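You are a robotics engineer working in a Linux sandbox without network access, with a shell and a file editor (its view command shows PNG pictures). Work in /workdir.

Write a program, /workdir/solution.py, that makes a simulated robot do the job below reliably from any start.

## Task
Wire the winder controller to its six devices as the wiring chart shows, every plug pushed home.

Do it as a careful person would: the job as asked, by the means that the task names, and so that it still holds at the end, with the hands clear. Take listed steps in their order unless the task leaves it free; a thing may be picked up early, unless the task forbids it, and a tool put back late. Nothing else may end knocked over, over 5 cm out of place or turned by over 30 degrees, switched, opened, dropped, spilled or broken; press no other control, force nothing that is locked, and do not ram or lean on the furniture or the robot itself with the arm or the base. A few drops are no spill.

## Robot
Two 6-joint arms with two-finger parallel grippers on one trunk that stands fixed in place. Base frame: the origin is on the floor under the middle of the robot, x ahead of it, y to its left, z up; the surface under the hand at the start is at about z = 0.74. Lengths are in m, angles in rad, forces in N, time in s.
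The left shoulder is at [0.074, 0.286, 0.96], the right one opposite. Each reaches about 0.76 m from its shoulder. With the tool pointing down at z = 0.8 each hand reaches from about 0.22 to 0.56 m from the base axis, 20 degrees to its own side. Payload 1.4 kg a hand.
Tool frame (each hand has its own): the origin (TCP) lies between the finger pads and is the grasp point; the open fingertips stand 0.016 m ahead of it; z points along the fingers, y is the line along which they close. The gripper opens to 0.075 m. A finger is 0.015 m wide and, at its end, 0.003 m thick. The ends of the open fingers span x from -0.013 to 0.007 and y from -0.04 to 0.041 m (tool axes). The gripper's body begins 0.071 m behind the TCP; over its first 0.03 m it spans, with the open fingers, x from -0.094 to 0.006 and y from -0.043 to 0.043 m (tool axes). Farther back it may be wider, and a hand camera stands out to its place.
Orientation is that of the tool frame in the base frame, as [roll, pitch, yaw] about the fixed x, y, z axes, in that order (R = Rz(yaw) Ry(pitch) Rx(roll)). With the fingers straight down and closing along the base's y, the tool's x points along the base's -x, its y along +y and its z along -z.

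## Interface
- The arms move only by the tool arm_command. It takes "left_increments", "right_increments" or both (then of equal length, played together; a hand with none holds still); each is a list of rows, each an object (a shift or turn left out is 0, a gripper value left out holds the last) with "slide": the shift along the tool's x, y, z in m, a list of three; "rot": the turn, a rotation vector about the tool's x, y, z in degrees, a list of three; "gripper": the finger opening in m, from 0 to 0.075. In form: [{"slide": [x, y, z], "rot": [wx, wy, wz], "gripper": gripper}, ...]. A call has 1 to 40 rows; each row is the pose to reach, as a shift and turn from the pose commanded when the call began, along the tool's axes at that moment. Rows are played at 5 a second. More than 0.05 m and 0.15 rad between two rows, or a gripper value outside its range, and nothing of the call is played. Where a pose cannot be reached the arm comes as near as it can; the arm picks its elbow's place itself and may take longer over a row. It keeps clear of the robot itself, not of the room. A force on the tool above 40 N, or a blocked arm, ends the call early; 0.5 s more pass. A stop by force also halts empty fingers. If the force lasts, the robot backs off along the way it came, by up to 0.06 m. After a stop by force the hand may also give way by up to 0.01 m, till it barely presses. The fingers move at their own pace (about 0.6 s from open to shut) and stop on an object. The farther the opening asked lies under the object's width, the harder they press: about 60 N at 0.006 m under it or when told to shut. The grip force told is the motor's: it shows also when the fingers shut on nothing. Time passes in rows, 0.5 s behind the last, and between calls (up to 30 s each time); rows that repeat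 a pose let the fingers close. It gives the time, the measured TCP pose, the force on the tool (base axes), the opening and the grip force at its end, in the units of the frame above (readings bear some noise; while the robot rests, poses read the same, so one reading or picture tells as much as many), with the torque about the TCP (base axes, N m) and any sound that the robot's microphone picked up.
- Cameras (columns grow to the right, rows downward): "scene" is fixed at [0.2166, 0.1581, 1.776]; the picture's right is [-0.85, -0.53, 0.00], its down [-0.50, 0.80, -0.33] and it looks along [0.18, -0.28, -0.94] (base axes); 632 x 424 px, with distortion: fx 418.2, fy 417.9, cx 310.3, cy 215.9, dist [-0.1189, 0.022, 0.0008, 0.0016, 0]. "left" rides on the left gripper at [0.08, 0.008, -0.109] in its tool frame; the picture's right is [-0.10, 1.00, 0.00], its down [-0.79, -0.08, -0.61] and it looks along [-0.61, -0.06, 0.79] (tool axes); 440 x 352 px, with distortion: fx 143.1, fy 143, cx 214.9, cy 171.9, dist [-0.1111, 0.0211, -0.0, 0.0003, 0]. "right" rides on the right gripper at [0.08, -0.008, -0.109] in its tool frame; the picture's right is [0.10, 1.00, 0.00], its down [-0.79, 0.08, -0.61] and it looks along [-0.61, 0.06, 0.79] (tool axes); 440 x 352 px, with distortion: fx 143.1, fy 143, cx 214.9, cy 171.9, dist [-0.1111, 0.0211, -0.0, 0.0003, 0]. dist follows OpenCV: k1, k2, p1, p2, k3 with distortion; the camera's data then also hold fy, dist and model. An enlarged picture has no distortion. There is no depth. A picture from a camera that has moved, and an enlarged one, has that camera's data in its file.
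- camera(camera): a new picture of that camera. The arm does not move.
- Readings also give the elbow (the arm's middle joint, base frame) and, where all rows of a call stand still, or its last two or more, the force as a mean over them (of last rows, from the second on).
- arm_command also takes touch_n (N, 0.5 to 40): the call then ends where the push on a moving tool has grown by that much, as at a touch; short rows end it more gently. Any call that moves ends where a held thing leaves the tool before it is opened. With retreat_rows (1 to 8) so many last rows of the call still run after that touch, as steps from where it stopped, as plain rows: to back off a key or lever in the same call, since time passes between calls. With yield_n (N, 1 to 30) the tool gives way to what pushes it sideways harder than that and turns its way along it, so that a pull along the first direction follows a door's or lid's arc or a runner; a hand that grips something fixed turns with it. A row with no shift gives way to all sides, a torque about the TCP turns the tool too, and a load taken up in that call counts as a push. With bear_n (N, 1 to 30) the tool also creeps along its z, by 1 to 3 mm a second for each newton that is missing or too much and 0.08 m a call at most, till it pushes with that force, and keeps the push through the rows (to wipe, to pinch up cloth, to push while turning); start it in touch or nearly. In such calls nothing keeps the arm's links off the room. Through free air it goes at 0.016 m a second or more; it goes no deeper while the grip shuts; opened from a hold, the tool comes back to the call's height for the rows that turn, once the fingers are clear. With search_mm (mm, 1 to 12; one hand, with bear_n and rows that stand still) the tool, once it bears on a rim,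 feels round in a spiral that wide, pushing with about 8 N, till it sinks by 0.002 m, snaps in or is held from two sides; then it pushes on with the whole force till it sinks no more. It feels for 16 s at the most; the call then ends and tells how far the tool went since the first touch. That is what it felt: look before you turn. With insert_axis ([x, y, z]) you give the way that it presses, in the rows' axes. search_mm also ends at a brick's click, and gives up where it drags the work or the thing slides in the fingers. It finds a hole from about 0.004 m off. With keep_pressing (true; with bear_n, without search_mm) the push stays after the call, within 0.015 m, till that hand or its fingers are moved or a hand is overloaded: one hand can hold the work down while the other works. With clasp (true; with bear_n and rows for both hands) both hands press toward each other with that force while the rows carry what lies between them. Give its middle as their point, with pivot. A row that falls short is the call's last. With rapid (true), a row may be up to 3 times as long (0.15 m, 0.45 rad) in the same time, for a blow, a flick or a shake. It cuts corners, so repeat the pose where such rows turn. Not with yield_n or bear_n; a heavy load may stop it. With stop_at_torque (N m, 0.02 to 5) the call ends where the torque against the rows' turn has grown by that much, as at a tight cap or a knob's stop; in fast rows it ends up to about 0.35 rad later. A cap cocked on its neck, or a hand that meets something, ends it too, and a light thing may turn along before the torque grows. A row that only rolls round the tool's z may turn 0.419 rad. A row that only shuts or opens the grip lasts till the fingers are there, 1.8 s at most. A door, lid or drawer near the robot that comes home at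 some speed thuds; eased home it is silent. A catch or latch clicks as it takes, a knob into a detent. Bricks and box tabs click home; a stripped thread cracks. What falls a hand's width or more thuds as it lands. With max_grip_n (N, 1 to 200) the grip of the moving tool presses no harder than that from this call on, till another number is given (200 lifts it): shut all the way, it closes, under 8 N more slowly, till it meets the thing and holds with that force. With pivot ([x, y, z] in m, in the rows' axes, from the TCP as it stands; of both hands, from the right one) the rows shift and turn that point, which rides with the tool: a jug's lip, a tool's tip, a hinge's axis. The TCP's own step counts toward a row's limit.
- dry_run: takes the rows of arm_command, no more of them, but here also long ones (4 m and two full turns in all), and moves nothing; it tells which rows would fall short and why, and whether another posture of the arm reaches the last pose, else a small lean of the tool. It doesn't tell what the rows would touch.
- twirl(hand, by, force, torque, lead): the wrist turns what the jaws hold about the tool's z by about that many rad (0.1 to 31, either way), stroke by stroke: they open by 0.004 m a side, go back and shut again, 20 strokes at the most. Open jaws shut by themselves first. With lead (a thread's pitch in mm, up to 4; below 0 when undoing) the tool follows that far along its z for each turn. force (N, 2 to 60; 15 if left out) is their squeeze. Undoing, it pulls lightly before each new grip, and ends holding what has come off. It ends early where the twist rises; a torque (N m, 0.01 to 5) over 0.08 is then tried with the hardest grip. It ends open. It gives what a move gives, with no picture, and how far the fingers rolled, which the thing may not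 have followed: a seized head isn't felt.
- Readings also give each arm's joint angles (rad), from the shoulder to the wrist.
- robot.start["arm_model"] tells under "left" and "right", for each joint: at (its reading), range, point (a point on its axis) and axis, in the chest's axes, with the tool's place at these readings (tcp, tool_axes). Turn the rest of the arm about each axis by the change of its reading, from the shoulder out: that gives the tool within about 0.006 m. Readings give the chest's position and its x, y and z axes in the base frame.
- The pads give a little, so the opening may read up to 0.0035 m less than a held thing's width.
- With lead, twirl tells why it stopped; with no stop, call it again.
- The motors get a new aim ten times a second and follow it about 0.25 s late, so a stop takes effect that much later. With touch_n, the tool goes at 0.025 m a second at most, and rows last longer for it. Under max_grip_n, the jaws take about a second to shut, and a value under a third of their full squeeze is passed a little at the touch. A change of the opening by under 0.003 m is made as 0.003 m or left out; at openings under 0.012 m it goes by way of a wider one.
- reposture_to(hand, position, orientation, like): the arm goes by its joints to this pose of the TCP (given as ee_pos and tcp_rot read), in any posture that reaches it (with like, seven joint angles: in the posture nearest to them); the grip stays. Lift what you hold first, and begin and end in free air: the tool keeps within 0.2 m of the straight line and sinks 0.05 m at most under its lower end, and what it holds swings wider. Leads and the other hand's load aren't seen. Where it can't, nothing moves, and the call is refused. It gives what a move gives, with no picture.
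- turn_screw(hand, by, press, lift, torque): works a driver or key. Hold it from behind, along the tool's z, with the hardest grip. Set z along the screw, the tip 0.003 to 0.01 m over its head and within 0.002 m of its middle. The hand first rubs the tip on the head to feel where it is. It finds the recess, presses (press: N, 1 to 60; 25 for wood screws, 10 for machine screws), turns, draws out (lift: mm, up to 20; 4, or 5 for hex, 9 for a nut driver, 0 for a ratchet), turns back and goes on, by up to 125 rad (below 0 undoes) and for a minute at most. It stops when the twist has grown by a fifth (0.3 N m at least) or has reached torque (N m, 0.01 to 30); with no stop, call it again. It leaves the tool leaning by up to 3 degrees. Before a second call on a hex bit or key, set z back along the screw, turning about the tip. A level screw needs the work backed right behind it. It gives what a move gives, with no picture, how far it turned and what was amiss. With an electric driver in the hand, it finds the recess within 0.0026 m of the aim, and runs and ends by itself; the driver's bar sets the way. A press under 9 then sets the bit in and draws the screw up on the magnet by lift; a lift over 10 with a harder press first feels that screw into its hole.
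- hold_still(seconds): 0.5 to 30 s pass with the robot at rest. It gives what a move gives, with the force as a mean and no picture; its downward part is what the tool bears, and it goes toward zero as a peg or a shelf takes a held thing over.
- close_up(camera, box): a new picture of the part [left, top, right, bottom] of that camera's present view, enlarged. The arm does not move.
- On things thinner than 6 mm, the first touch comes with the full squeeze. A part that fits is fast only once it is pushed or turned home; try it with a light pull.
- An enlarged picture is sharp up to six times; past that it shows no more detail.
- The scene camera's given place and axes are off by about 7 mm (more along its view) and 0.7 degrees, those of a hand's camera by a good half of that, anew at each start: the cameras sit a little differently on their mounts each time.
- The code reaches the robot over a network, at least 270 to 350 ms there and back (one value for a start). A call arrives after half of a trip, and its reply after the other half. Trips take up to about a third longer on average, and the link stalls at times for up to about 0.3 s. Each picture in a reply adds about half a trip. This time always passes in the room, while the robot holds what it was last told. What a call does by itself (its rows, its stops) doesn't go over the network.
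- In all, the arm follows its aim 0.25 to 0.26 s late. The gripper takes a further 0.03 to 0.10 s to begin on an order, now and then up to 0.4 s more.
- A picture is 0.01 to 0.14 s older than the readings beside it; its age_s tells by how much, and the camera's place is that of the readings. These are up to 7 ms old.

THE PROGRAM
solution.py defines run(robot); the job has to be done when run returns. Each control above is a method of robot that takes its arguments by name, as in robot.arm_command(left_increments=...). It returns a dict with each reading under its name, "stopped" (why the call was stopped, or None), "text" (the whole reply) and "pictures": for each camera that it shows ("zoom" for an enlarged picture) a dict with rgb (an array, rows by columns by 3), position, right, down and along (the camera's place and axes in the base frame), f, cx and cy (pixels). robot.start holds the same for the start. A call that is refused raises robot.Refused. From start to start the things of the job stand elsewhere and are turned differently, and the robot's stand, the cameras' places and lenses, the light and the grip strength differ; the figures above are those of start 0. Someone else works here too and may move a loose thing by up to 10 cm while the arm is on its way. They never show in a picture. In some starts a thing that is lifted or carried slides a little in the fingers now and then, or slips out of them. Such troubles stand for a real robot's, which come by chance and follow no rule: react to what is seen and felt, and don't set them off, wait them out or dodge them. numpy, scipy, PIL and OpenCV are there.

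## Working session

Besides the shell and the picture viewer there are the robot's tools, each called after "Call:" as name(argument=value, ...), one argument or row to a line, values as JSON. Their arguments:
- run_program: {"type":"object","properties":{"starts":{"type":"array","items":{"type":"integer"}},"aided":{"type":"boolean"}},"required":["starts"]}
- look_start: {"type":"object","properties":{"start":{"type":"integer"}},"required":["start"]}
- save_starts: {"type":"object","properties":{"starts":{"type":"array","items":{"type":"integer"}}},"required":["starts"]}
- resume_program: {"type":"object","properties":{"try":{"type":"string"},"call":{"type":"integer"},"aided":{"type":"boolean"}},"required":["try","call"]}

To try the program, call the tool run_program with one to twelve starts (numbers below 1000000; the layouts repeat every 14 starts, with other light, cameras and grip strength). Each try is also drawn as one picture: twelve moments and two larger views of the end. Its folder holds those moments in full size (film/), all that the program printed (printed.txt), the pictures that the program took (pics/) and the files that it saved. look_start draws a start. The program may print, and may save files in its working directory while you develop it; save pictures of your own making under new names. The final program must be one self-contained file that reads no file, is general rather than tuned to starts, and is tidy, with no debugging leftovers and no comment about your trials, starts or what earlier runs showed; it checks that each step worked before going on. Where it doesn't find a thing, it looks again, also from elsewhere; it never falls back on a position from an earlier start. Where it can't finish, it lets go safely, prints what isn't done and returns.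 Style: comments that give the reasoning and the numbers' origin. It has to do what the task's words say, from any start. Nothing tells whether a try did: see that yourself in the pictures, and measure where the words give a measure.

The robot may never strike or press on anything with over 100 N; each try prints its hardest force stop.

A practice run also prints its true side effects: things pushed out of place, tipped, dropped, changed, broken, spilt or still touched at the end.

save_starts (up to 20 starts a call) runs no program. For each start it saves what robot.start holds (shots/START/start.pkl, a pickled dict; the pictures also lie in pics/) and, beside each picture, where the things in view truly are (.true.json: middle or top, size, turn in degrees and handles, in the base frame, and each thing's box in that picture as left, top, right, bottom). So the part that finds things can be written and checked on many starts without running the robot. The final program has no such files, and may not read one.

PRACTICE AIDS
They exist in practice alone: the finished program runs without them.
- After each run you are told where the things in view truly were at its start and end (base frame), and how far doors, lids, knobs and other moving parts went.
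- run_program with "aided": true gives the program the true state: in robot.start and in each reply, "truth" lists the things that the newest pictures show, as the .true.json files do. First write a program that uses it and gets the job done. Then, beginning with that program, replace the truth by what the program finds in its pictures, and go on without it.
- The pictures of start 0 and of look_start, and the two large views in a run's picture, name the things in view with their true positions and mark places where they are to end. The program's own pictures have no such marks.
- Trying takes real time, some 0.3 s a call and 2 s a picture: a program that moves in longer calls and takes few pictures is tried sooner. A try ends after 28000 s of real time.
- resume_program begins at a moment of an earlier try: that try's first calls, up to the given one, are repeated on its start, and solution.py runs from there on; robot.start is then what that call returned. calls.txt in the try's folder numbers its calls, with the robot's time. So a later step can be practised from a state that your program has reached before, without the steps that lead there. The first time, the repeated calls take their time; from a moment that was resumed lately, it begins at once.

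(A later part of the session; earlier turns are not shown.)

```bash
cd /workdir; cat src/80_job.py src/50_space.py
```

```text
# ---- Choosing what to do next ----------------------------------------------------------------
# A plug taken straight into a socket; spot is where the lead's other plug is laid, if that is loose too.
Connection = namedtuple("Connection", "cost arm colour name plug grasp spot")
# A lead held at a plug or a stretch of cord and laid down anew, so that one of its plugs lands as given.
Relaying = namedtuple("Relaying", "cost arm colour hold grasp at_plug length landing end tether")
PLAIN_GRASP = Grasp(35, 0, 0, False)
TURNED_ROUND = pose(turn(UP, math.pi), np.zeros(3))


def cheapest(steps):
    return min((step for step in steps if step and step.cost < 50), key=lambda step: step.cost, default=None)


def distance_to(points, others):
    """For each point, how far off the nearest of the others is, as seen from above."""
    return cdist(points[:, :2], others[:, :2]).min(1, initial=1.0)


class Job(Hands):
    def __init__(self, robot):
        super().__init__(robot)
        self.wiring = {}                           # colour -> the names of its two sockets
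        self.pushes = {}                           # (arm, socket name) -> the cost of pushing, for each grasp
        self.misses = []                           # where picks have failed
        self.setbacks = Counter()                  # colour -> steps that did not seat a plug

    def empty(self, colour):
        return [name for name in self.wiring[colour] if name not in self.seated]

    def push_costs(self, arm, name):
        if (arm.side, name) not in self.pushes:
            others = [(seat(self.socket(other)), *PLUG_BOX) for names in self.wiring.values() for other in names if other != name]
            fixed = Boxes([SHOULDER_PLATE, *furniture(self.cell), *others])
            # Tilted by 35 degrees the hand is clear of the face, and its camera still of the bench.
            by_tilt = {grasp.tilt: push_cost(arm, self.socket(name), grasp.hold, fixed)[0] + abs(grasp.tilt - PLAIN_GRASP.tilt) / rad(15)
                       for grasp in GRASPS if not (grasp.roll or grasp.swing or grasp.flipped)}
            self.pushes[arm.side, name] = np.array([by_tilt[grasp.tilt] + 100 * grasp.flipped for grasp in GRASPS])
        return self.pushes[arm.side, name]

    def raised(self, but=None):
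        points = np.concatenate([self.crossings, *(points for colour, points in self.cords.items() if colour != but)])
        return points[points[:, 2] > RAISED_Z]

    def take_costs(self, arm, plug, grasps):
        loose = Boxes([(other, *PLUG_BOX) for plugs in self.lying.values() for other in plugs
                       if other is not plug and gap(other, plug)[0] < 0.1])
        missed = sum(norm(plug[:3, 3] - place) < 0.015 for place in self.misses)
        return take_costs(arm, plug, grasps, self.fixed(), loose, self.raised()) + 22 * missed

    def spots(self):
        """Places to lay a plug: between the rows of devices, and no nearer to the bench's edge than they are."""
        back, side = np.meshgrid(np.arange(0.07, 0.27, 0.015), np.arange(-0.26, 0.27, 0.02))
        return self.before_controller(back.ravel(), side.ravel())

    def landing_costs(self, colour, plugs, name):
        """How badly placed each of these plugs would be, to be taken into the named socket."""
        middles = plugs[:, :3, 3]
        tools = plugs @ PLAIN_GRASP.take
        costs = np.min([reach_cost(arm, tools, shifted(tools, HOVER)) + self.push_costs(arm, name).min()
                        + shortfall(Boxes([SHOULDER_PLATE]).clearance(shifted(tools, HOVER), hand_points(arm, 0.02)[::4]), 0.005, 0.03)
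                        for arm in self.arms], 0) - min(self.push_costs(arm, name).min() for arm in self.arms)
        others = [plug[:3, 3] for other in COLOURS if other != colour for plug in self.lying[other]]
        tall = np.vstack([self.raised(colour), *others])
        cords = np.concatenate([points for other, points in self.cords.items() if other != colour])
        # A plug lands within some 30 mm of its aim; the hand camera needs room behind it.
        costs += 2 * np.minimum(shortfall(distance_to(middles, tall), 0.02, 0.07), 10)
        costs += np.minimum(shortfall(distance_to(middles - 0.13 * plugs[:, :3, 0], self.raised(colour)), 0.0, 0.03), 4) / 2
        costs += np.minimum(shortfall(distance_to(middles, cords), 0.0, 0.025), 4) / 3
        loops = [final_loop(*(seat(self.socket(name)) for name in self.wiring[other]))
                 for other in COLOURS if other != colour and len(self.seats(other)) == 1]
        return costs + np.minimum(shortfall(distance_to(middles, np.vstack([np.zeros((0, 3)), *loops])), 0.02, 0.07), 6)

    @staticmethod
    def harm(colour, tracks, usable):
        """The cost of a cord along each track: it may cover plugs that can still be taken, or a lead's last one."""
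        costs = np.zeros(len(tracks))
        for other, plugs in usable.items():
            if other != colour and plugs:
                nearest = np.array([norm(flat(tracks - plug[:3, 3])).min(1) for plug in plugs])
                covered = np.clip((0.06 - nearest) / 0.04, 0, 1)
                costs += covered.sum(0) + 14 * covered.prod(0)
        return costs

    def connections(self):
        """For each lead, the cheapest way to take one of its plugs straight into a socket, if there is one."""
        ways = {colour: [] for colour in COLOURS if self.empty(colour)}
        for colour, arm in itertools.product(ways, self.arms):
            names = [name for name in self.empty(colour) if self.push_costs(arm, name).min() < 50]
            for plug in self.lying[colour] if names else []:
                takes = self.take_costs(arm, plug, GRASPS)
                for name in names:
                    costs = takes + self.push_costs(arm, name)
                    # Changing hands takes time.
                    ways[colour].append(Connection(costs.min() + arm.parked, arm, colour, name, plug, GRASPS[costs.argmin()], None))
        usable = {colour: [plug for plug in self.lying[colour] if any(way.plug is plug and way.cost < 20 for way in ways[colour])]
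                  for colour in ways}
        return {colour: cheapest(self.with_cord(way, usable) for way in ways[colour] if way.cost < 50) for colour in ways}

    def with_cord(self, way, usable):
        """Adds to a connection what its cord will cost, and where the lead's other plug is to land."""
        home, (other,) = seat(self.socket(way.name)), (name for name in self.wiring[way.colour] if name != way.name)
        if other in self.seated:
            # Finishing a lead comes first, as it frees the place where its plug lies.
            loop = final_loop(home, seat(self.socket(other)))
            return way._replace(cost=way.cost + self.harm(way.colour, loop[None], usable)[0] - 5)
        spots = self.spots()
        out = flat(spots - home[:3, 3])
        slack, bend = LEAD_SPAN - norm(out), np.abs(angle_about(UP, -home[:3, 0], out))
        keep = (slack > 0) & (slack < 0.2) & (bend < rad(70))
        spots, out, slack, bend = spots[keep], out[keep], slack[keep], bend[keep]
        tracks = home[:3, 3] + out[:, None] * np.linspace(0, 1, 30)[:, None]
        beyond = norm(flat(hoisted(way.arm, spots, LEAD_SPAN)[:, :3, 3] - spots)) - HANG_BEHIND
        costs = (self.landing_costs(way.colour, frame(spots, unit(out)), other) + self.harm(way.colour, tracks, usable)
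                 + (slack / 0.06) ** 2 + (bend / rad(35)) ** 2 + (beyond / 0.03) ** 2)
        return way._replace(cost=way.cost + min(costs.min(), 25), spot=spots[costs.argmin()])

    def holds(self, colour):
        """Ways to get hold of a lead: (frame there, whether it is a plug's, length of lead ahead of it, length behind).

        A cord's frame points toward the plug that is to be laid: the loose one, or of two the farther one.
        """
        points, seats = self.cords[colour], self.seats(colour)
        holds = [(plug, True, 0.0 if seats else LEAD_SPAN) for plug in self.lying[colour]]
        if len(points) > 20:
            start = [*seats, *(plug[:3, 3] for plug in self.lying[colour]), points[norm(points - points.mean(0)).argmax()]][0]
            along = lengths_along(points, start)
            others = np.concatenate([cord for other, cord in self.cords.items() if other != colour])
            for length in np.arange(0.06, LEAD_SPAN - 0.05, 0.02):
                stretch = straight_stretch(points, points[np.abs(along - length).argmin()])
                if stretch is not None and distance_to(stretch[None, :3, 3], others)[0] > 0.011:
                    local = carry(inverse(stretch), points)
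                    near = norm(local) < 0.02
                    onward = bool(seats) or length < LEAD_SPAN / 2
                    if (local[near, 0] @ (along[near] - along[near].mean()) > 0) != onward:
                        stretch = stretch @ TURNED_ROUND
                    holds.append((stretch, False, LEAD_SPAN - length if onward else length))
        return holds

    def relaying(self, colour):
        """The cheapest way to lay a lead anew, so that one of its plugs can be taken."""
        seats, fixed, takes = self.seats(colour), self.fixed(), []
        for (hold, at_plug, length), arm in itertools.product(self.holds(colour), self.arms):
            grasps = GRASPS if at_plug else CORD_GRASPS
            costs = self.take_costs(arm, hold, grasps) + 2 * (not at_plug) + (length / 0.04 if seats else 0)
            takes.append((costs.min(), arm, hold, grasps[costs.argmin()], at_plug, length))
        spots, ways = self.spots()[::3], level(np.radians(np.arange(0, 360, 30)))
        landings = frame(np.repeat(spots, len(ways), 0), np.tile(ways, (len(spots), 1)))
        placing = self.landing_costs(colour, landings, self.empty(colour)[-1])
        landings, placing = landings[placing < placing.min() + 12], placing[placing < placing.min() + 12]
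        steps = []
        for cost, arm, hold, grasp, at_plug, length in sorted(takes, key=lambda take: take[0])[:6]:
            ends = landings @ back_by(length) @ (TURNED_ROUND if at_plug and length else np.eye(4))
            tools = shifted(ends @ grasp.hold, HOVER)
            costs = placing + reach_cost(arm, tools, ends @ grasp.hold) + 100 * (distance_to(ends[:, :3, 3], self.spots()) > 0.04)
            costs[costs < 50] += shortfall(fixed.clearance(tools[costs < 50], hand_points(arm, 0.028)), 0.01, 0.03)
            tether = (seats[0], LEAD_SPAN - length - 0.02) if seats else None
            if tether:
                costs += 100 * (norm(tools[:, :3, 3] - tether[0]) > tether[1])
                # The cord is to run on toward its seat, and not to double back.
                costs += 4 * (1 - dot(landings[:, :3, 0], unit(ends[:, :3, 3] - tether[0])))
            best = costs.argmin()
            steps.append(Relaying(cost + costs[best], arm, colour, hold, grasp, at_plug, length, landings[best], ends[best], tether))
        return cheapest(steps)

    def take(self, arm, colour, hold, grasp, at_plug=True):
        try:
            return (self.take_plug if at_plug else self.take_cord)(arm, colour, hold, grasp)
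        except Trouble:
            self.misses.append(hold[:3, 3])
            raise

    def relay(self, step):
        held = self.take(step.arm, step.colour, step.hold, step.grasp, step.at_plug)
        self.lying[step.colour] = []
        if step.length:
            self.lay(step.arm, step.length, step.landing[:3, 3], shifted(step.end @ step.grasp.hold, HOVER), held, step.tether)
            self.let_go(step.arm, UP)
        else:
            self.put_down(step.arm, held, step.landing, step.tether)

    def connect(self, step):
        arm, colour, home = step.arm, step.colour, seat(self.socket(step.name))
        tether = next(((place, LEAD_SPAN - 0.005) for place in self.seats(colour)), None)
        held = self.take(arm, colour, step.plug, step.grasp)
        roll = rolled(push_cost(arm, self.socket(step.name), inverse(held), self.fixed())[1])
        try:
            if tether:
                # A long straight run leaves the cord behind its plug, and not across the next sockets.
                for distance in (0.16, 0.12, 0.08):
                    tool = shifted(home @ back_by(distance) @ roll @ inverse(held), 0.035 * UP)
                    if arm.room(tool) > 0.1 and self.fixed().clearance(tool, hand_points(arm, arm.width)) > 0.02:
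                        self.travel(arm, tool, held=held, tether=tether)
                        break
            else:
                self.lying[colour] = []
                self.lay(arm, LEAD_SPAN, step.spot, shifted(home @ back_by(LEAD_IN) @ roll @ inverse(held), 0.03 * UP), held)
            self.insert(arm, colour, step.name, held, tether)
        except Trouble:
            if arm.width > PLUG_WIDTH[0]:
                spare = step.plug if tether else shifted(home @ back_by(0.1), (LYING_Z - SOCKET_Z) * UP)
                self.put_down(arm, held, spare, tether)
            raise

    def next_step(self):
        """The cheapest connection; but a lead with no plug to be had is laid anew before it gets buried deeper."""
        steps = []
        for colour, way in self.connections().items():
            print("   ", colour, way and (round(way.cost, 1), way.arm.side, way.name, np.round(way.plug[:2, 3], 3)))
            if self.setbacks[colour] < 10:
                if way is None:
                    self.search(lambda: self.lying[colour] or len(self.cords[colour]) > 20)
                    way = self.relaying(colour)
                    way = way and way._replace(cost=way.cost / 4 - 5)
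                steps.append(way and way._replace(cost=way.cost + 2 * self.setbacks[colour]))
        return min(filter(None, steps), key=lambda step: step.cost, default=None)

    def step(self):
        """Looks at the bench and does one thing; tells whether there was anything that it could do."""
        self.look_round()
        step = self.next_step()
        if step is None:
            return False
        print(type(step).__name__, step.colour, step.arm.side, f"cost {step.cost:.1f}", np.round(np.degrees([step.grasp.tilt, step.grasp.roll, step.grasp.swing])), step.grasp.flipped,
              *((step.name, np.round(step.plug[:2, 3], 3), round(math.degrees(heading_of(step.plug[:3, 0]))), "spot", step.spot) if isinstance(step, Connection)
                else (step.hold[:2, 3], step.at_plug, step.length, "landing", step.landing[:2, 3], step.landing[:2, 0])), "t", step.arm.reply["time"])
        self.setbacks[step.colour] += 1
        if isinstance(step, Connection):
            self.connect(step)
            self.setbacks[step.colour] -= 1
        else:
            self.relay(step)
        return True

    def recover(self):
        """After trouble: finishes the move that was begun, and lets go of what a hand still holds."""
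        for arm in self.arms:
            arm.play()
            if arm.width < 0.02:
                self.let_go(arm, UP)
                arm.play()
# ---- Room to move, and ways to hold a plug -------------------------------------------------
def corners(low, high):
    return np.array(list(itertools.product(*zip(low, high))), float)


def hand_points(arm, opening):
    """Points on the outside of a hand, in its tool frame: fingers, body, wrist, and the camera on its stick."""
    sections = finger_sections(opening)
    fingers = np.linspace(sections[:, :-1], sections[:, 1:], 3, endpoint=False)
    body = list(itertools.product(np.linspace(-0.094, 0.006, 6), (-0.043, 0, 0.043), (-0.071, -0.1)))
    wrist = [(0.04 * math.cos(angle) - 0.044, 0.04 * math.sin(angle), z) for angle in CIRCLE[::6] for z in (-0.13, -0.17)]
    camera = arm.mount[:3, 3] + corners([-0.012] * 3, [0.012] * 3)
    stick = np.linspace([0.0, 0.0, -0.112], arm.mount[:3, 3], 5)
    return np.concatenate([np.reshape(part, (-1, 3)) for part in (fingers, sections[:, -1], body, wrist, camera, stick)])


def hand_boxes(arm, opening):
    """The same hand as boxes, the gap between its fingers included, to hold against thin things."""
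    steps = np.linspace(FINGER[0, 0], FINGER[-1, 0], 8)
    front, rear, thick = (np.interp(-(steps[1:] + steps[:-1]) / 2, -FINGER[:, 0], FINGER[:, k]) for k in (1, 2, 3))
    side = opening / 2 + thick
    boxes = [*zip(zip(front, -side, steps[1:]), zip(rear, side, steps[:-1])),
             ((-0.094, -0.043, -0.17), (0.006, 0.043, steps[-1])), (arm.mount[:3, 3] - (0.08, 0.012, 0.012), arm.mount[:3, 3] + 0.012)]
    return Boxes([(np.eye(4), low, high) for low, high in boxes])


class Boxes:
    """Obstacles, each a frame with a box's low and high corner in it."""

    def __init__(self, boxes):
        self.boxes = boxes

    def clearance(self, tools, points):
        """For each pose, the least distance from the points that ride with it to any box; 50 mm at the most."""
        world = carry(tools[..., None, :, :], points)
        least = np.full(world.shape[:-2], 0.05)
        for where, low, high in self.boxes if world.size else []:
            local = (world - where[:3, 3]) @ where[:3, :3]
            beyond = np.maximum(low - local, local - high)
            deepest = np.maximum(np.maximum(beyond[..., 0], beyond[..., 1]), beyond[..., 2])
            if deepest.min() < 0.05:
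                least = np.minimum(least, np.where(deepest > 0, norm(np.maximum(beyond, 0)), deepest).min(-1))
        return least

    def solids(self):
        return [carry(where, corners(low, high)) for where, low, high in self.boxes]


def furniture(cell):
    """The controller, the chart behind it and the devices, measured in pictures squared up to their faces."""
    floor, boxes = BENCH_Z - SOCKET_Z, []
    for row in cell.rows:
        if row == "controller":
            boxes += [(cell.row_frame(row), (0, -0.188, floor), (0.066, 0.188, 0.055)),
                      (cell.row_frame(row), (0, -0.215, floor), (0.066, 0.215, floor + 0.003)),
                      (cell.row_frame(row), (0.105, -0.29, floor), (0.4, 0.27, 0.35))]
        else:
            for socket in cell.sockets(row):
                boxes += [(socket, (0, -0.027, floor), (0.09, 0.027, 0.027)),
                          (socket, (-0.002, -0.039, floor), (0.1, 0.039, floor + 0.007))]
    return boxes


SHOULDER_PLATE = (np.eye(4), (-0.2, -0.42, 0.855), (0.15, 0.42, 0.93))       # it overhangs the bench's near edge
PLUG_BOX = (TAIL + 0.004, -0.008, -0.008), (PIN_TIP - 0.002, 0.008, 0.008)
PLUG_POINTS = surface([TAIL, BARREL_REAR, NUT_FRONT, PIN_TIP], [0.0035, 0.008, 0.0087, 0.005], CIRCLE[::12])
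PAD_MIDDLE = -0.009                                # the pads lie on the barrel's rear two thirds


def rolled(angle):
    return pose(turn(AHEAD, angle), np.zeros(3))


def back_by(distance):
    return pose(np.eye(3), np.multiply.outer(-np.asarray(distance), AHEAD))


def seat(socket):
    """The frame of a plug that is home: its nut bears on the face."""
    return socket @ back_by(NUT_FRONT)


class Grasp:
    """A way to take a lying plug. The hand is tilted along the plug, and may be rolled round it to get past a
    wall, or be turned off its line (the closing fingers square it up), or face it from the pin's side."""

    def __init__(self, tilt, roll, swing, flipped):
        self.tilt, self.roll, self.swing, self.flipped = rad(tilt), rad(roll), rad(swing), flipped
        self.opening = 2 * (BARREL_RADIUS / math.cos(self.swing) + 0.012 * math.tan(abs(self.swing)) + 0.0045)
        # How far the tips can reach past the plug's axis with the lower one 1 mm off the bench.
        self.depth = (LYING_Z - BENCH_Z - 0.001 - (self.opening / 2 + 0.002) * math.sin(abs(self.roll))) / math.cos(self.roll)
        axes = tool_axes(0.0, self.tilt)
        front, rear = (apply(axes, FINGER[:3, [k, 3, 0]] * [1, 0, 1]) for k in (1, 2))
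        height = rear[0, 2] + self.depth
        front = np.r_[rear[:1], front]
        middle = sum(np.interp(height, edge[:, 2], edge[:, 0]) for edge in (front, rear)) / 2
        hold = pose(turn(UP, math.pi * flipped), np.zeros(3)) @ pose(axes, [-middle, 0, -height])
        self.hold = back_by(-PAD_MIDDLE) @ hold                                  # the tool in the held plug's frame
        self.take = back_by(-PAD_MIDDLE) @ pose(turn(UP, self.swing), np.zeros(3)) @ rolled(self.roll) @ hold
        self.cost = abs(roll) / 12 + abs(swing) / 15 + max(0.0, 0.005 - self.depth) / 0.001


GRASPS = [grasp for options in itertools.product((5, 15, 22, 29, 35, 40), (-22, -15, -8, 0, 8, 15, 22),
                                                 (-24, -12, 0, 12, 24), (False, True))
          if (grasp := Grasp(*options)).depth > 0.0015]
CORD_GRASPS = [Grasp(tilt, 0, 0, flipped) for tilt in (0, 10) for flipped in (False, True)]
HOVER = 0.04 * UP
HANG_BEHIND = 0.08                                 # a hoisted cord curves back this far before it hangs straight
LEAD_IN = 0.045                                    # the straight run up to a socket


def shortfall(value, least, enough):
    """A cost: 0 with enough, rising to 4 at the least that will do, and prohibitive under it."""
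    return np.where(value < least, 100.0, 4 * np.clip((enough - value) / (enough - least), 0, 1) ** 2)


def reach_cost(arm, *tools):
    return shortfall(np.min([arm.room(tool) for tool in tools], 0), 0.04, 0.3)


def take_costs(arm, plug, grasps, fixed, loose, raised):
    """The cost of each grasp for a lying plug, among fixed boxes, loose plugs and the points of raised cords."""
    tools = plug @ [grasp.take for grasp in grasps]
    costs = reach_cost(arm, tools, shifted(tools, HOVER)) + [grasp.cost for grasp in grasps]
    raised = raised[norm(raised - plug[:3, 3]) < 0.19]
    # What lies over the plug would be lifted with it.
    over = Boxes([(plug, (BARREL_REAR - 0.005, -BARREL_RADIUS, -0.01), (PIN_TIP, BARREL_RADIUS, 0.1))])
    costs += shortfall(over.clearance(np.eye(4), raised), 0.002, 0.012)
    for opening in {grasp.opening for grasp in grasps}:
        which = (costs < 50) & [grasp.opening == opening for grasp in grasps]
        points = hand_points(arm, opening)
        costs[which] += shortfall(fixed.clearance(tools[which], points), 0.0005, 0.008)
        # Other plugs give way, and so does an arch by a few millimetres.
        costs[which] += np.minimum(shortfall(loose.clearance(tools[which], points), -0.002, 0.005), 12)
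        costs[which] += 2 * shortfall(hand_boxes(arm, opening).clearance(inverse(tools[which]), raised), -0.003, 0.012)
    return costs


def push_cost(arm, socket, hold, fixed, rolls=np.radians(np.arange(-35, 36, 5.0))):
    """The least cost of pushing a plug home that is held so, and the roll round the socket that gives it."""
    rolls = np.atleast_1d(rolls)
    before, home = (seat(socket) @ back_by(distance) @ rolled(rolls) @ hold for distance in (LEAD_IN, 0.0))
    costs = reach_cost(arm, before, home) + np.abs(rolls) / rad(20)
    joints = arm.solve(home)
    aims = joints + arm.winding(joints, inverse(hold)[:3, 3], 25 * socket[:3, 0])
    low, high = arm.chain.limits.T
    costs += shortfall(np.minimum(aims - low, high - aims).min(-1), -0.1, 0.1)
    costs += shortfall(fixed.clearance(home, hand_points(arm, 2 * BARREL_RADIUS)), 0.004, 0.013)
    # Far from the shoulder, its friction lets the hand rise and sink by jerks.
    costs += shortfall(-norm(flat(socket[:3, 3] - arm.chain.point[0])), -0.7, -0.45) * 2
    return costs.min(), rolls[costs.argmin()]


def hoisted(arm, over, length):
    """Tool poses that let so much of a lead hang 50 mm clear over places on the bench.

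    The arm gets that high only with the hand stretched out, and within 0.2 to 0.5 m of its shoulder.
    """
    out = flat(over - arm.chain.point[0])
    place = flat(arm.chain.point[0]) + unit(out) * np.clip(norm(out) + HANG_BEHIND, 0.2, 0.5)[..., None]
    return pose(tool_axes(heading_of(out), rad(80)), place + (BENCH_Z + 0.05 + length) * UP)
```

```bash
cd /workdir; cat src/60_bench.py src/47_chart.py src/45_cords.py
```

```text
# ---- Looking round and getting about -------------------------------------------------------
# The controller stands ahead of the robot and the devices to both sides: the inward heading of each row.
ROW_HEADING = {"controller": 0.0, "left": rad(90), "right": rad(-90)}
BENCH_MIDDLE = np.array([0.39, -0.08, SOCKET_Z])   # the middle of the hands' reach, as the survey's first aim


class Bench:
    """What is known of the bench, and the moves that keep clear of it."""

    def __init__(self, robot):
        self.robot = robot
        self.left, self.right = self.arms = [Arm(robot, side) for side in ("left", "right")]
        self.cell = Cell(self.arms)
        self.lying = {colour: [] for colour in COLOURS}    # frames of the loose plugs that have been seen
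        self.cords = {}                                    # colour -> points along that lead
        self.seated = {}                                   # (row, place in the row) -> colour

    def socket(self, name):
        return self.cell.sockets(name[0])[name[1]]

    def seats(self, colour):
        return [seat(self.socket(name))[:3, 3] for name in self.seated if self.seated[name] == colour]

    def fixed(self):
        plugs = [(seat(self.socket(name)), *PLUG_BOX) for name in self.seated]
        return Boxes([SHOULDER_PLATE, *furniture(self.cell), *plugs])

    def before_controller(self, back, side):
        """Places on the bench, by their distance from the controller's face and to the left of its middle."""
        return carry(self.cell.row_frame("controller"), np.stack(np.broadcast_arrays(-back, side, LYING_Z - SOCKET_Z), -1))

    def travel(self, arm, goal, opening=None, held=None, tether=None, step=0.045):
        """Sends the hand to a pose by the shortest of some ways that keeps clear.

        held: a plug's frame in the tool's; tether: a point, and how far from it the hand may get.
        """
        other = self.arms[arm is self.left]
        if not other.parked and goal is not arm.rest:
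            self.park(other)
        points = hand_points(arm, max(arm.width, opening or 0))
        if held is not None:
            points = np.concatenate([points, carry(held, PLUG_POINTS)])
        # Loose plugs and the cords' arches count as a layer over the bench.
        obstacles = Boxes([*self.fixed().boxes, (np.eye(4), (-1, -2, 0), (2, 2, BENCH_Z + 0.03))])
        start = arm.end
        ends = obstacles.clearance(np.array([start, goal]), points)
        best = math.inf, None
        for rise, by_joints, detour in itertools.product((0, 0.03, 0.07, 0.12, 0.2), (False, True), (0, 0.05, 0.12)):
            height = min(start[2, 3], goal[2, 3]) + rise
            first, last = (shifted(end, UP * max(0.0, height - end[2, 3])) for end in (start, goal))
            middle = between(first, last, 0.5)
            middle = shifted(middle, detour * unit(flat(BENCH_MIDDLE - 0.05 * AHEAD - middle[:3, 3])))
            vias = [via for via in (first, *([middle] if detour else []), last)
                    if min(sum(gap(via, end)) for end in (start, goal)) > 0.001] + [goal]
            length = sum(gap(a, b)[0] for a, b in zip([start, *vias], vias)) + 0.02 * by_joints
            if length < best[0]:
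                path = arm.path(vias, step, by_joints)
                cost = length + self.way_cost(arm, path, obstacles, points, ends, tether)
                best = min(best, (cost, path), key=lambda item: item[0])
        if best[0] > 50:
            raise Trouble(f"no clear way for the {arm.side} hand")
        arm.add(best[1], opening)

    @staticmethod
    def way_cost(arm, path, obstacles, points, ends, tether):
        """In m of detour. Near its ends a way need have no more room than they have."""
        start = arm.end
        path = np.concatenate([[arm.solve(start)], path])
        steps = np.abs(np.diff(path, axis=0)).max()
        tools = arm.reached(np.linspace(path[:-1], path[1:], 3)[1:].swapaxes(0, 1).reshape(-1, 6))
        if steps > 0.5 or arm.room(tools).min() < min(0.01, arm.room(start) - 0.01):
            return 100.0
        if tether:
            drawn = norm(tools[:, :3, 3] - tether[0])
            if drawn.max() > max(tether[1], drawn[0] + 0.003, drawn[-1] + 0.003):
                return 100.0
        away = norm(tools[:, None, :3, 3] - [start[:3, 3], tools[-1, :3, 3]])
        wanted = np.minimum(0.03, (ends + 0.3 * away).min(1) - 0.002)
        lack = np.maximum(wanted - obstacles.clearance(tools, points), 0).max()
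        return 100.0 if lack > 0.018 else 20 * lack + max(0.0, steps - 0.2)

    def park(self, arm):
        self.travel(arm, arm.rest)
        arm.arrive()
        arm.parked = True

    def view_of(self, arm, point, heading, slant, distance, zoom):
        """A picture of a point from a slant, with the fingers open; None where the arm cannot get there."""
        tool = arm.viewpoint(point, heading, slant, distance)
        if tool is None:
            return None
        self.travel(arm, tool, FULL_OPEN)
        return arm.look(point, zoom)

    def find_row(self, arm, row, slant, distance, zoom):
        """Looks till a picture shows the row whole: again at the rings it saw, else along the bench for some."""
        heading = ROW_HEADING[row]
        inward, along = level(heading), level(heading + rad(90))
        first = (self.cell.row_frame(row)[:3, 3] if row in self.cell.rows
                 else BENCH_MIDDLE + inward * (0.14 if row == "controller" else 0.34))
        aims = [first + a * inward + b * along for a, b in ((0, 0), (0, 0.1), (0, -0.1), (0.1, 0), (-0.1, 0))]
        for attempt in range(8):
            aim = aims.pop(0) if aims else first
            view = self.view_of(arm, aim, heading + rad(12 * (attempt // 2 % 3) * (-1) ** attempt),
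                                rad(slant), distance, zoom * 0.95 ** attempt)
            if view is not None:
                if row in self.cell.add(view):
                    return view
                rings = [carry(view.camera, ring[1]) for ring in view.rings if ring[0] == row]
                if rings:                          # their middle lies toward the missing ones, as seen from the aim
                    aims.insert(0, np.r_[(1.5 * np.mean(rings, 0) - 0.5 * aim)[:2], SOCKET_Z])
        raise Trouble(f"the {row} sockets were not found")

    def survey(self):
        """Each hand looks at all three rows; the sockets and both arms' errors are fitted to what they saw."""
        # Row, swing off its heading and slant (degrees), distance, zoom. A swung look need not show the row whole.
        looks = {self.right: [("controller", 0, 62, 0.36, 1.9), ("controller", 20, 52, 0.3, 2), ("right", 0, 52, 0.3, 2),
                              ("right", 30, 48, 0.28, 2), ("left", 0, 60, 0.4, 2.4)],
                 self.left: [("right", 0, 62, 0.45, 3), ("controller", -20, 62, 0.34, 1.9), ("left", 0, 46, 0.3, 2),
                             ("left", -35, 50, 0.3, 2)]}
        for arm in looks:
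            tips = []
            for row, swing, slant, distance, zoom in looks[arm]:
                if swing == 0:
                    self.find_row(arm, row, slant, distance, zoom)
                elif view := self.view_of(arm, self.cell.row_frame(row)[:3, 3], ROW_HEADING[row] + rad(swing),
                                          rad(slant), distance, zoom):
                    self.cell.add(view)
                if len(tips) < 3:
                    tips.append(arm.look(carry(arm.tool, finger_apexes(0).mean(0)), 4))
            rays = find_apexes(tips)
            if rays is not None:
                self.cell.apexes[arm] = finger_apexes(tips[0].width), rays
        misfit = self.cell.fit()
        for view in self.cell.views:
            self.note_plugs(view)
        print(f"survey: misfit {misfit:.2f}", {row: np.round(numbers, 3).tolist() for row, numbers in self.cell.rows.items()})

    def hidden(self, view):
        """The pixels of the controller, chart and devices, and of the fingers."""
        return hull_mask(view, Boxes(furniture(self.cell)).solids(), 2) | masks_of(view)["fingers"]

    def note_plugs(self, view):
        """Brings the list of loose plugs up to date with what a view shows."""
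        hidden = hull_mask(view, self.fixed().solids()[1:], 1)

        def in_sight(plug):
            pixels = view.project(carry(plug, [[TAIL, 0, 0], [0, 0, 0], [NUT_FRONT, 0, 0]]))
            covered = pick_pixels(view, hidden | masks_of(view)["fingers"], pixels, outside=True)
            return not covered.any() and norm(plug[:3, 3] - view.eye) < 0.45

        view.plugs = {}
        for colour in COLOURS:
            count, known = 2 - len(self.seats(colour)), self.lying[colour]
            # A plug that is partly hidden by a cord is believed only where one was seen before.
            found = [fit_lying(view, plug)[0] for score, plug in (find_plugs(view, colour, hidden) if count else [])
                     if score > (0.4 if any(alike(plug, old) for old in known) else 0.7)]
            unseen = [old for old in known if not in_sight(old) and all(gap(old, plug)[0] > 0.03 for plug in found)]
            view.plugs[colour], self.lying[colour] = found, (found + unseen)[:count]

    def look_down(self, aim, heading=0.0, slant=rad(12)):
        """Notes the plugs round a place on the bench, with the hand that is out if that can get near enough."""
        for arm, nearer in itertools.product(sorted(self.arms, key=lambda arm: arm.parked), (0.0, 0.07, 0.14)):
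            tool = arm.viewpoint(aim + nearer * unit(flat(arm.chain.point[0] - aim)), heading, slant, 0.36, 30)
            if tool is not None:
                self.travel(arm, tool, FULL_OPEN)
                # The picture's far part is the wider, so it is centred beyond the aim.
                view = arm.look(aim + 0.02 * level(heading), 2.1 + 3 * nearer)
                self.note_plugs(view)
                return view
        return None

    def look_round(self):
        """Two views from above bring the loose plugs and all cords up to date."""
        hand = min(self.arms, key=lambda arm: arm.parked).end[:3, 3]
        aims = sorted(self.before_controller(0.17, np.array([0.17, -0.17])), key=lambda aim: norm(aim - hand))
        views = [(view, self.hidden(view)) for aim in aims if (view := self.look_down(aim))]
        plugs = [*itertools.chain(*self.lying.values()), *(seat(self.socket(name)) for name in self.seated)]
        for colour in COLOURS:
            points, eyes = [np.zeros((0, 3))], [np.zeros((0, 3))]
            for view, hidden in views:
                # Nuts and pins glint as white as the white cord.
                metal = colour == "white" and hull_mask(view, [part for plug in plugs for part in plug_solids(plug, 0.002)[:2]])
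                seen = cord_points(view, colour, hidden | metal)
                back, side, _ = carry(inverse(self.cell.row_frame("controller")), seen).T
                points.append(seen[(-0.31 < back) & (back < 0.07) & (np.abs(side) < 0.42)])
                eyes.append(0 * points[-1] + view.eye)
            self.cords[colour] = raise_arches(np.concatenate(points), np.concatenate(eyes), self.seats(colour))
        # A cord that runs over a plug is as much in the way as an arch.
        self.crossings = np.reshape([plug[:3, 3] + 0.012 * UP for view, hidden in views for colour in COLOURS
                                     for plug in view.plugs[colour] if crossed(view, colour, plug, hidden)], (-1, 3))
        for view, hidden in views:
            DEBUG(view, "top", lying=self.lying, cords=self.cords, crossings=self.crossings)

    def search(self, enough):
        """Looks farther out and from aside, till enough has been seen."""
        for back, side, heading, slant in ((0.0, 0.3, 0, 22), (0.2, 0.25, 60, 30), (0.25, 0.0, 0, 5), (0.2, -0.25, -60, 30),
                                           (0.0, -0.3, 0, 22), (0.1, 0.0, 40, 30), (0.1, 0.0, -40, 30)):
            if not enough():
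                self.look_down(self.before_controller(back, side), rad(heading), rad(slant))


# ---- The wiring chart ----------------------------------------------------------------------
# A row of the chart gives a controller socket (1 to 6 from the top), a bar in the lead's colour and a device's
# name. The names are not spelt out here: each is compared with the labels on the devices, which have the same type.
LABEL_MIDDLE, LABEL_SIZE = (0.032, 0.0, 0.027), (0.064, 0.042)     # the card on a device, from its socket


def text_line(grey):
    """The text on a patch of paper, set in one line of a standard size, and its length in letter heights."""
    ink = np.maximum(1 - grey / np.percentile(grey, 85) - 0.05, 0).astype(np.float32)
    amount = ink.mean(1)
    bands = np.flatnonzero(np.diff(np.r_[0, amount > 0.4 * amount.max(), 0])).reshape(-1, 2)
    parts = []
    for top, bottom in bands:
        if bottom - top > 0.6 * np.diff(bands).max():              # thinner bands are rules and edges
            amount = ink[top:bottom].mean(0)
            first, last = np.flatnonzero(amount > 0.3 * amount.max())[[0, -1]]
            word = ink[top:bottom, first:last + 1]
            parts += [np.zeros((16, 7), np.float32), cv2.resize(word, (1 + 16 * word.shape[1] // len(word), 16))]
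    line = np.hstack(parts[1:]) if parts else ink
    return cv2.GaussianBlur(cv2.resize(line, (160, 16), interpolation=cv2.INTER_AREA), (0, 0), 1.5), line.shape[1] / 16


def text_likeness(first, second):
    """Up to 1 for two lines of text: their correlation, less their difference in length."""
    correlation = np.nan_to_num(cv2.matchTemplate(first[0], second[0][:, 3:-3], cv2.TM_CCOEFF_NORMED)).max()
    return correlation - abs(math.log(first[1] / second[1])) / 2


def device_label(view, socket):
    """The text on a device, which reads from the robot's side; None unless the view shows the whole card."""
    step = 0.0004
    size = [round(side / step) for side in LABEL_SIZE]
    down, right = np.mgrid[-0.028:0.028:step, -0.039:0.039:step][..., None]
    rightward = socket[:3, 0] * np.sign(-socket[1, 0])
    pixels = view.project(carry(socket, LABEL_MIDDLE) + right * rightward + down * np.cross(rightward, UP))
    if pick_pixels(view, masks_of(view)["fingers"], pixels[25:-25, 25:-25], outside=True).any():
        return None
    grey = sample(view.rgb.min(2), pixels)
    paper = cv2.morphologyEx(grey, cv2.MORPH_CLOSE, np.ones((15, 15)))
    left, top = cv2.minMaxLoc(cv2.matchTemplate(paper, np.ones(size[::-1], np.float32), cv2.TM_CCORR))[3]
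    return text_line(grey[top + 8:top + size[1] - 8, left + 5:left + size[0] - 5])


def colour_bar(view, colour, rightward):
    """The ends of the largest bar of a colour that has paper all round it, left one first; else None."""
    masks = masks_of(view)
    mask = cv2.morphologyEx(masks[colour].astype(np.uint8), cv2.MORPH_OPEN, np.ones((2, 2)))
    outlines = cv2.findContours(cv2.morphologyEx(mask, cv2.MORPH_CLOSE, np.ones((3, 3))), cv2.RETR_EXTERNAL, cv2.CHAIN_APPROX_SIMPLE)[0]
    for hull in sorted(map(cv2.convexHull, outlines), key=cv2.contourArea, reverse=True)[:6]:
        bar = cv2.fillConvexPoly(0 * mask, hull, 1)
        rim = cv2.dilate(bar, np.ones((7, 7))) > cv2.dilate(bar, np.ones((5, 5)))
        if bar.sum() > 60 and masks["grey"][rim].mean() > 0.6 and view.inside(hull, 1).all():
            pixels = np.argwhere(bar)[:, ::-1]
            spread, axes = np.linalg.eigh(np.cov(pixels.T))
            half = axes[:, 1] * math.sqrt(3 * spread[1]) * np.sign(axes[:, 1] @ rightward)
            return pixels.mean(0) + [-half, half]
    return None


def chart_readings(view, place):
    """Ways to read a view of the chart, which stands near a place: the rows' colours, and their names.

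    The white bar does not stand out from the paper, so it is tried in each of the rows.
    """
    rightward, downward = view.project(place - 0.01 * np.array([ACROSS, unit(UP + AHEAD / 2)])) - view.project(place)
    bars = {colour: colour_bar(view, colour, rightward) for colour in HUES}
    if any(ends is None for ends in bars.values()):
        return
    across = np.mean([ends[1] - ends[0] for ends in bars.values()], 0) @ [[0, 1], [-1, 0]]
    order = sorted(bars, key=lambda colour: bars[colour].mean(0) @ across * (across @ downward))
    # In bar lengths and rows, a name stands from 1.03 to 1.92 and is under 0.8 high.
    strip = np.stack(np.meshgrid(np.linspace(1.03, 1.92, 270), np.linspace(-0.4, 0.4, 48)), -1)
    for white in range(6):
        colours = [*order[:white], "white", *order[white:]]
        ends = np.float32([(end, colours.index(colour)) for colour in order for end in (0, 1)])
        squared = cv2.findHomography(ends, np.concatenate([bars[colour] for colour in order]))[0]
        if squared is not None:
            yield colours, [text_line(sample(view.rgb[..., 1], cv2.perspectiveTransform(strip + (0, row), squared)))
                            for row in range(6)]


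def match_chart(readings, labels):
    """The wiring that fits best (colour -> its two sockets), if it leaves no doubt.

    labels: socket name -> that device's text, from one view or more.
    """
    best, devices = (-math.inf, None), list(labels)
    for colours, names in readings if all(labels.values()) else []:
        likeness = np.array([[max(text_likeness(name, text) for text in labels[device]) for device in devices] for name in names])
        rows, matched = linear_sum_assignment(likeness, maximize=True)
        likeness = likeness[:, matched]
        own = np.diag(likeness)
        # Each name must be like its label, and no two may fit nearly as well the other way round.
        margin = (own + own[:, None] - likeness - likeness.T + np.eye(6)).min()
        print("chart", colours, np.round(own, 2), round(margin, 2))
        wiring = {colour: (("controller", row), devices[device]) for row, (colour, device) in enumerate(zip(colours, matched))}
        best = max(best, (own.sum(), wiring if own.min() > 0.4 and margin > 0.25 else None), key=lambda item: item[0])
    return best[1]


# ---- Cords in pictures -------------------------------------------------------------------
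# A cord is stiff and arches from a seated plug: the length along it, and its height over the bench there.
ARCH = (0.0, 0.09, 0.17, 0.24), (SOCKET_Z - BENCH_Z, 0.036, 0.016, CORD_RADIUS)
RAISED_Z = BENCH_Z + 0.008                         # the fingertips can get past a cord that is lower than this


def cord_labels(view, colour, hidden):
    """The connected patches of a colour, less specks and glints."""
    mask = (masks_of(view)[colour] & ~hidden).astype(np.uint8)
    if colour in ("orange", "yellow"):             # red and orange blur into the green through these hues
        mask = cv2.morphologyEx(mask, cv2.MORPH_OPEN, np.ones((3, 3)))
    _, labels, sizes, _ = cv2.connectedComponentsWithStats(mask)
    return np.where(sizes[labels, cv2.CC_STAT_AREA] >= 20, labels, 0)


def cord_points(view, colour, hidden):
    """Points of a lead as if it lay flat on the bench, one to each 5 mm square."""
    points = view.on_level(np.argwhere(cord_labels(view, colour, hidden))[:, ::-1], BENCH_Z + CORD_RADIUS)
    _, square, count = np.unique(np.round(points / 0.005), axis=0, return_inverse=True, return_counts=True)
    return np.column_stack([np.bincount(square.ravel(), column, len(count)) / count for column in points.T])


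def lengths_along(points, start):
    """How far along a cord each of its points is from the start; hidden stretches are bridged the shortest way."""
    distances = cdist(*[np.vstack([start, points])] * 2) + 1e-6
    links = np.where(distances < 0.014, distances, minimum_spanning_tree(distances).toarray())
    return dijkstra(links, directed=False, indices=0)[1:]


def raise_arches(points, eyes, seats):
    """Moves a cord's points up their lines of sight to the height that the cord has so near its seated plugs."""
    for _ in range(3 if seats and len(points) else 0):
        height = BENCH_Z + np.interp(np.min([lengths_along(points, seat) for seat in seats], 0), *ARCH)
        points = points + (eyes - points) * ((height - points[:, 2]) / (eyes - points)[:, 2])[:, None]
    return points


def crossed(view, colour, plug, hidden):
    """Whether another cord runs over the plug: 12 mm2 of it show on the plug, and it goes on beside it."""
    inner, outer = (hull_mask(view, plug_solids(plug, margin)[:2]) for margin in (-0.002, 0.004))
    for other in COLOURS:
        if other != colour and masks_of(view)[other][inner].any():
            labels = cord_labels(view, other, hidden)
            on_plug = labels[inner & (labels > 0)]
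            if np.isin(on_plug, labels[~outer]).sum() * view.pixel_size(plug[:3, 3]) ** 2 > 12e-6:
                return True
    return False


def straight_stretch(points, near):
    """A frame on the cord near a point, as if a plug lay there; None where the cord isn't plain and flat."""
    points = points[norm(flat(points - near)) < 0.018]
    if len(points) < 5 or points[:, 2].max() > RAISED_Z:
        return None
    _, spread, axes = np.linalg.svd(flat(points - points.mean(0)) / math.sqrt(len(points)))
    return frame(flat(points.mean(0)) + LYING_Z * UP, axes[0]) if spread[0] > 0.008 and spread[1] < 0.0022 else None


def final_loop(first, second):
    """Where a cord will lie between two seats: a curve that leaves both along their axes, at the cord's length."""
    share = np.linspace(0, 1, 41)[:, None]
    for reach in np.arange(0.05, 0.4, 0.01):
        a, b, c, d = (carry(end, -back * AHEAD) for end, back in ((first, 0), (first, reach), (second, reach), (second, 0)))
        points = (1 - share) ** 3 * a + 3 * share * (1 - share) * ((1 - share) * b + share * c) + share ** 3 * d
        if norm(np.diff(points, axis=0)).sum() > LEAD_SPAN - 0.01:
            break
    return points
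```

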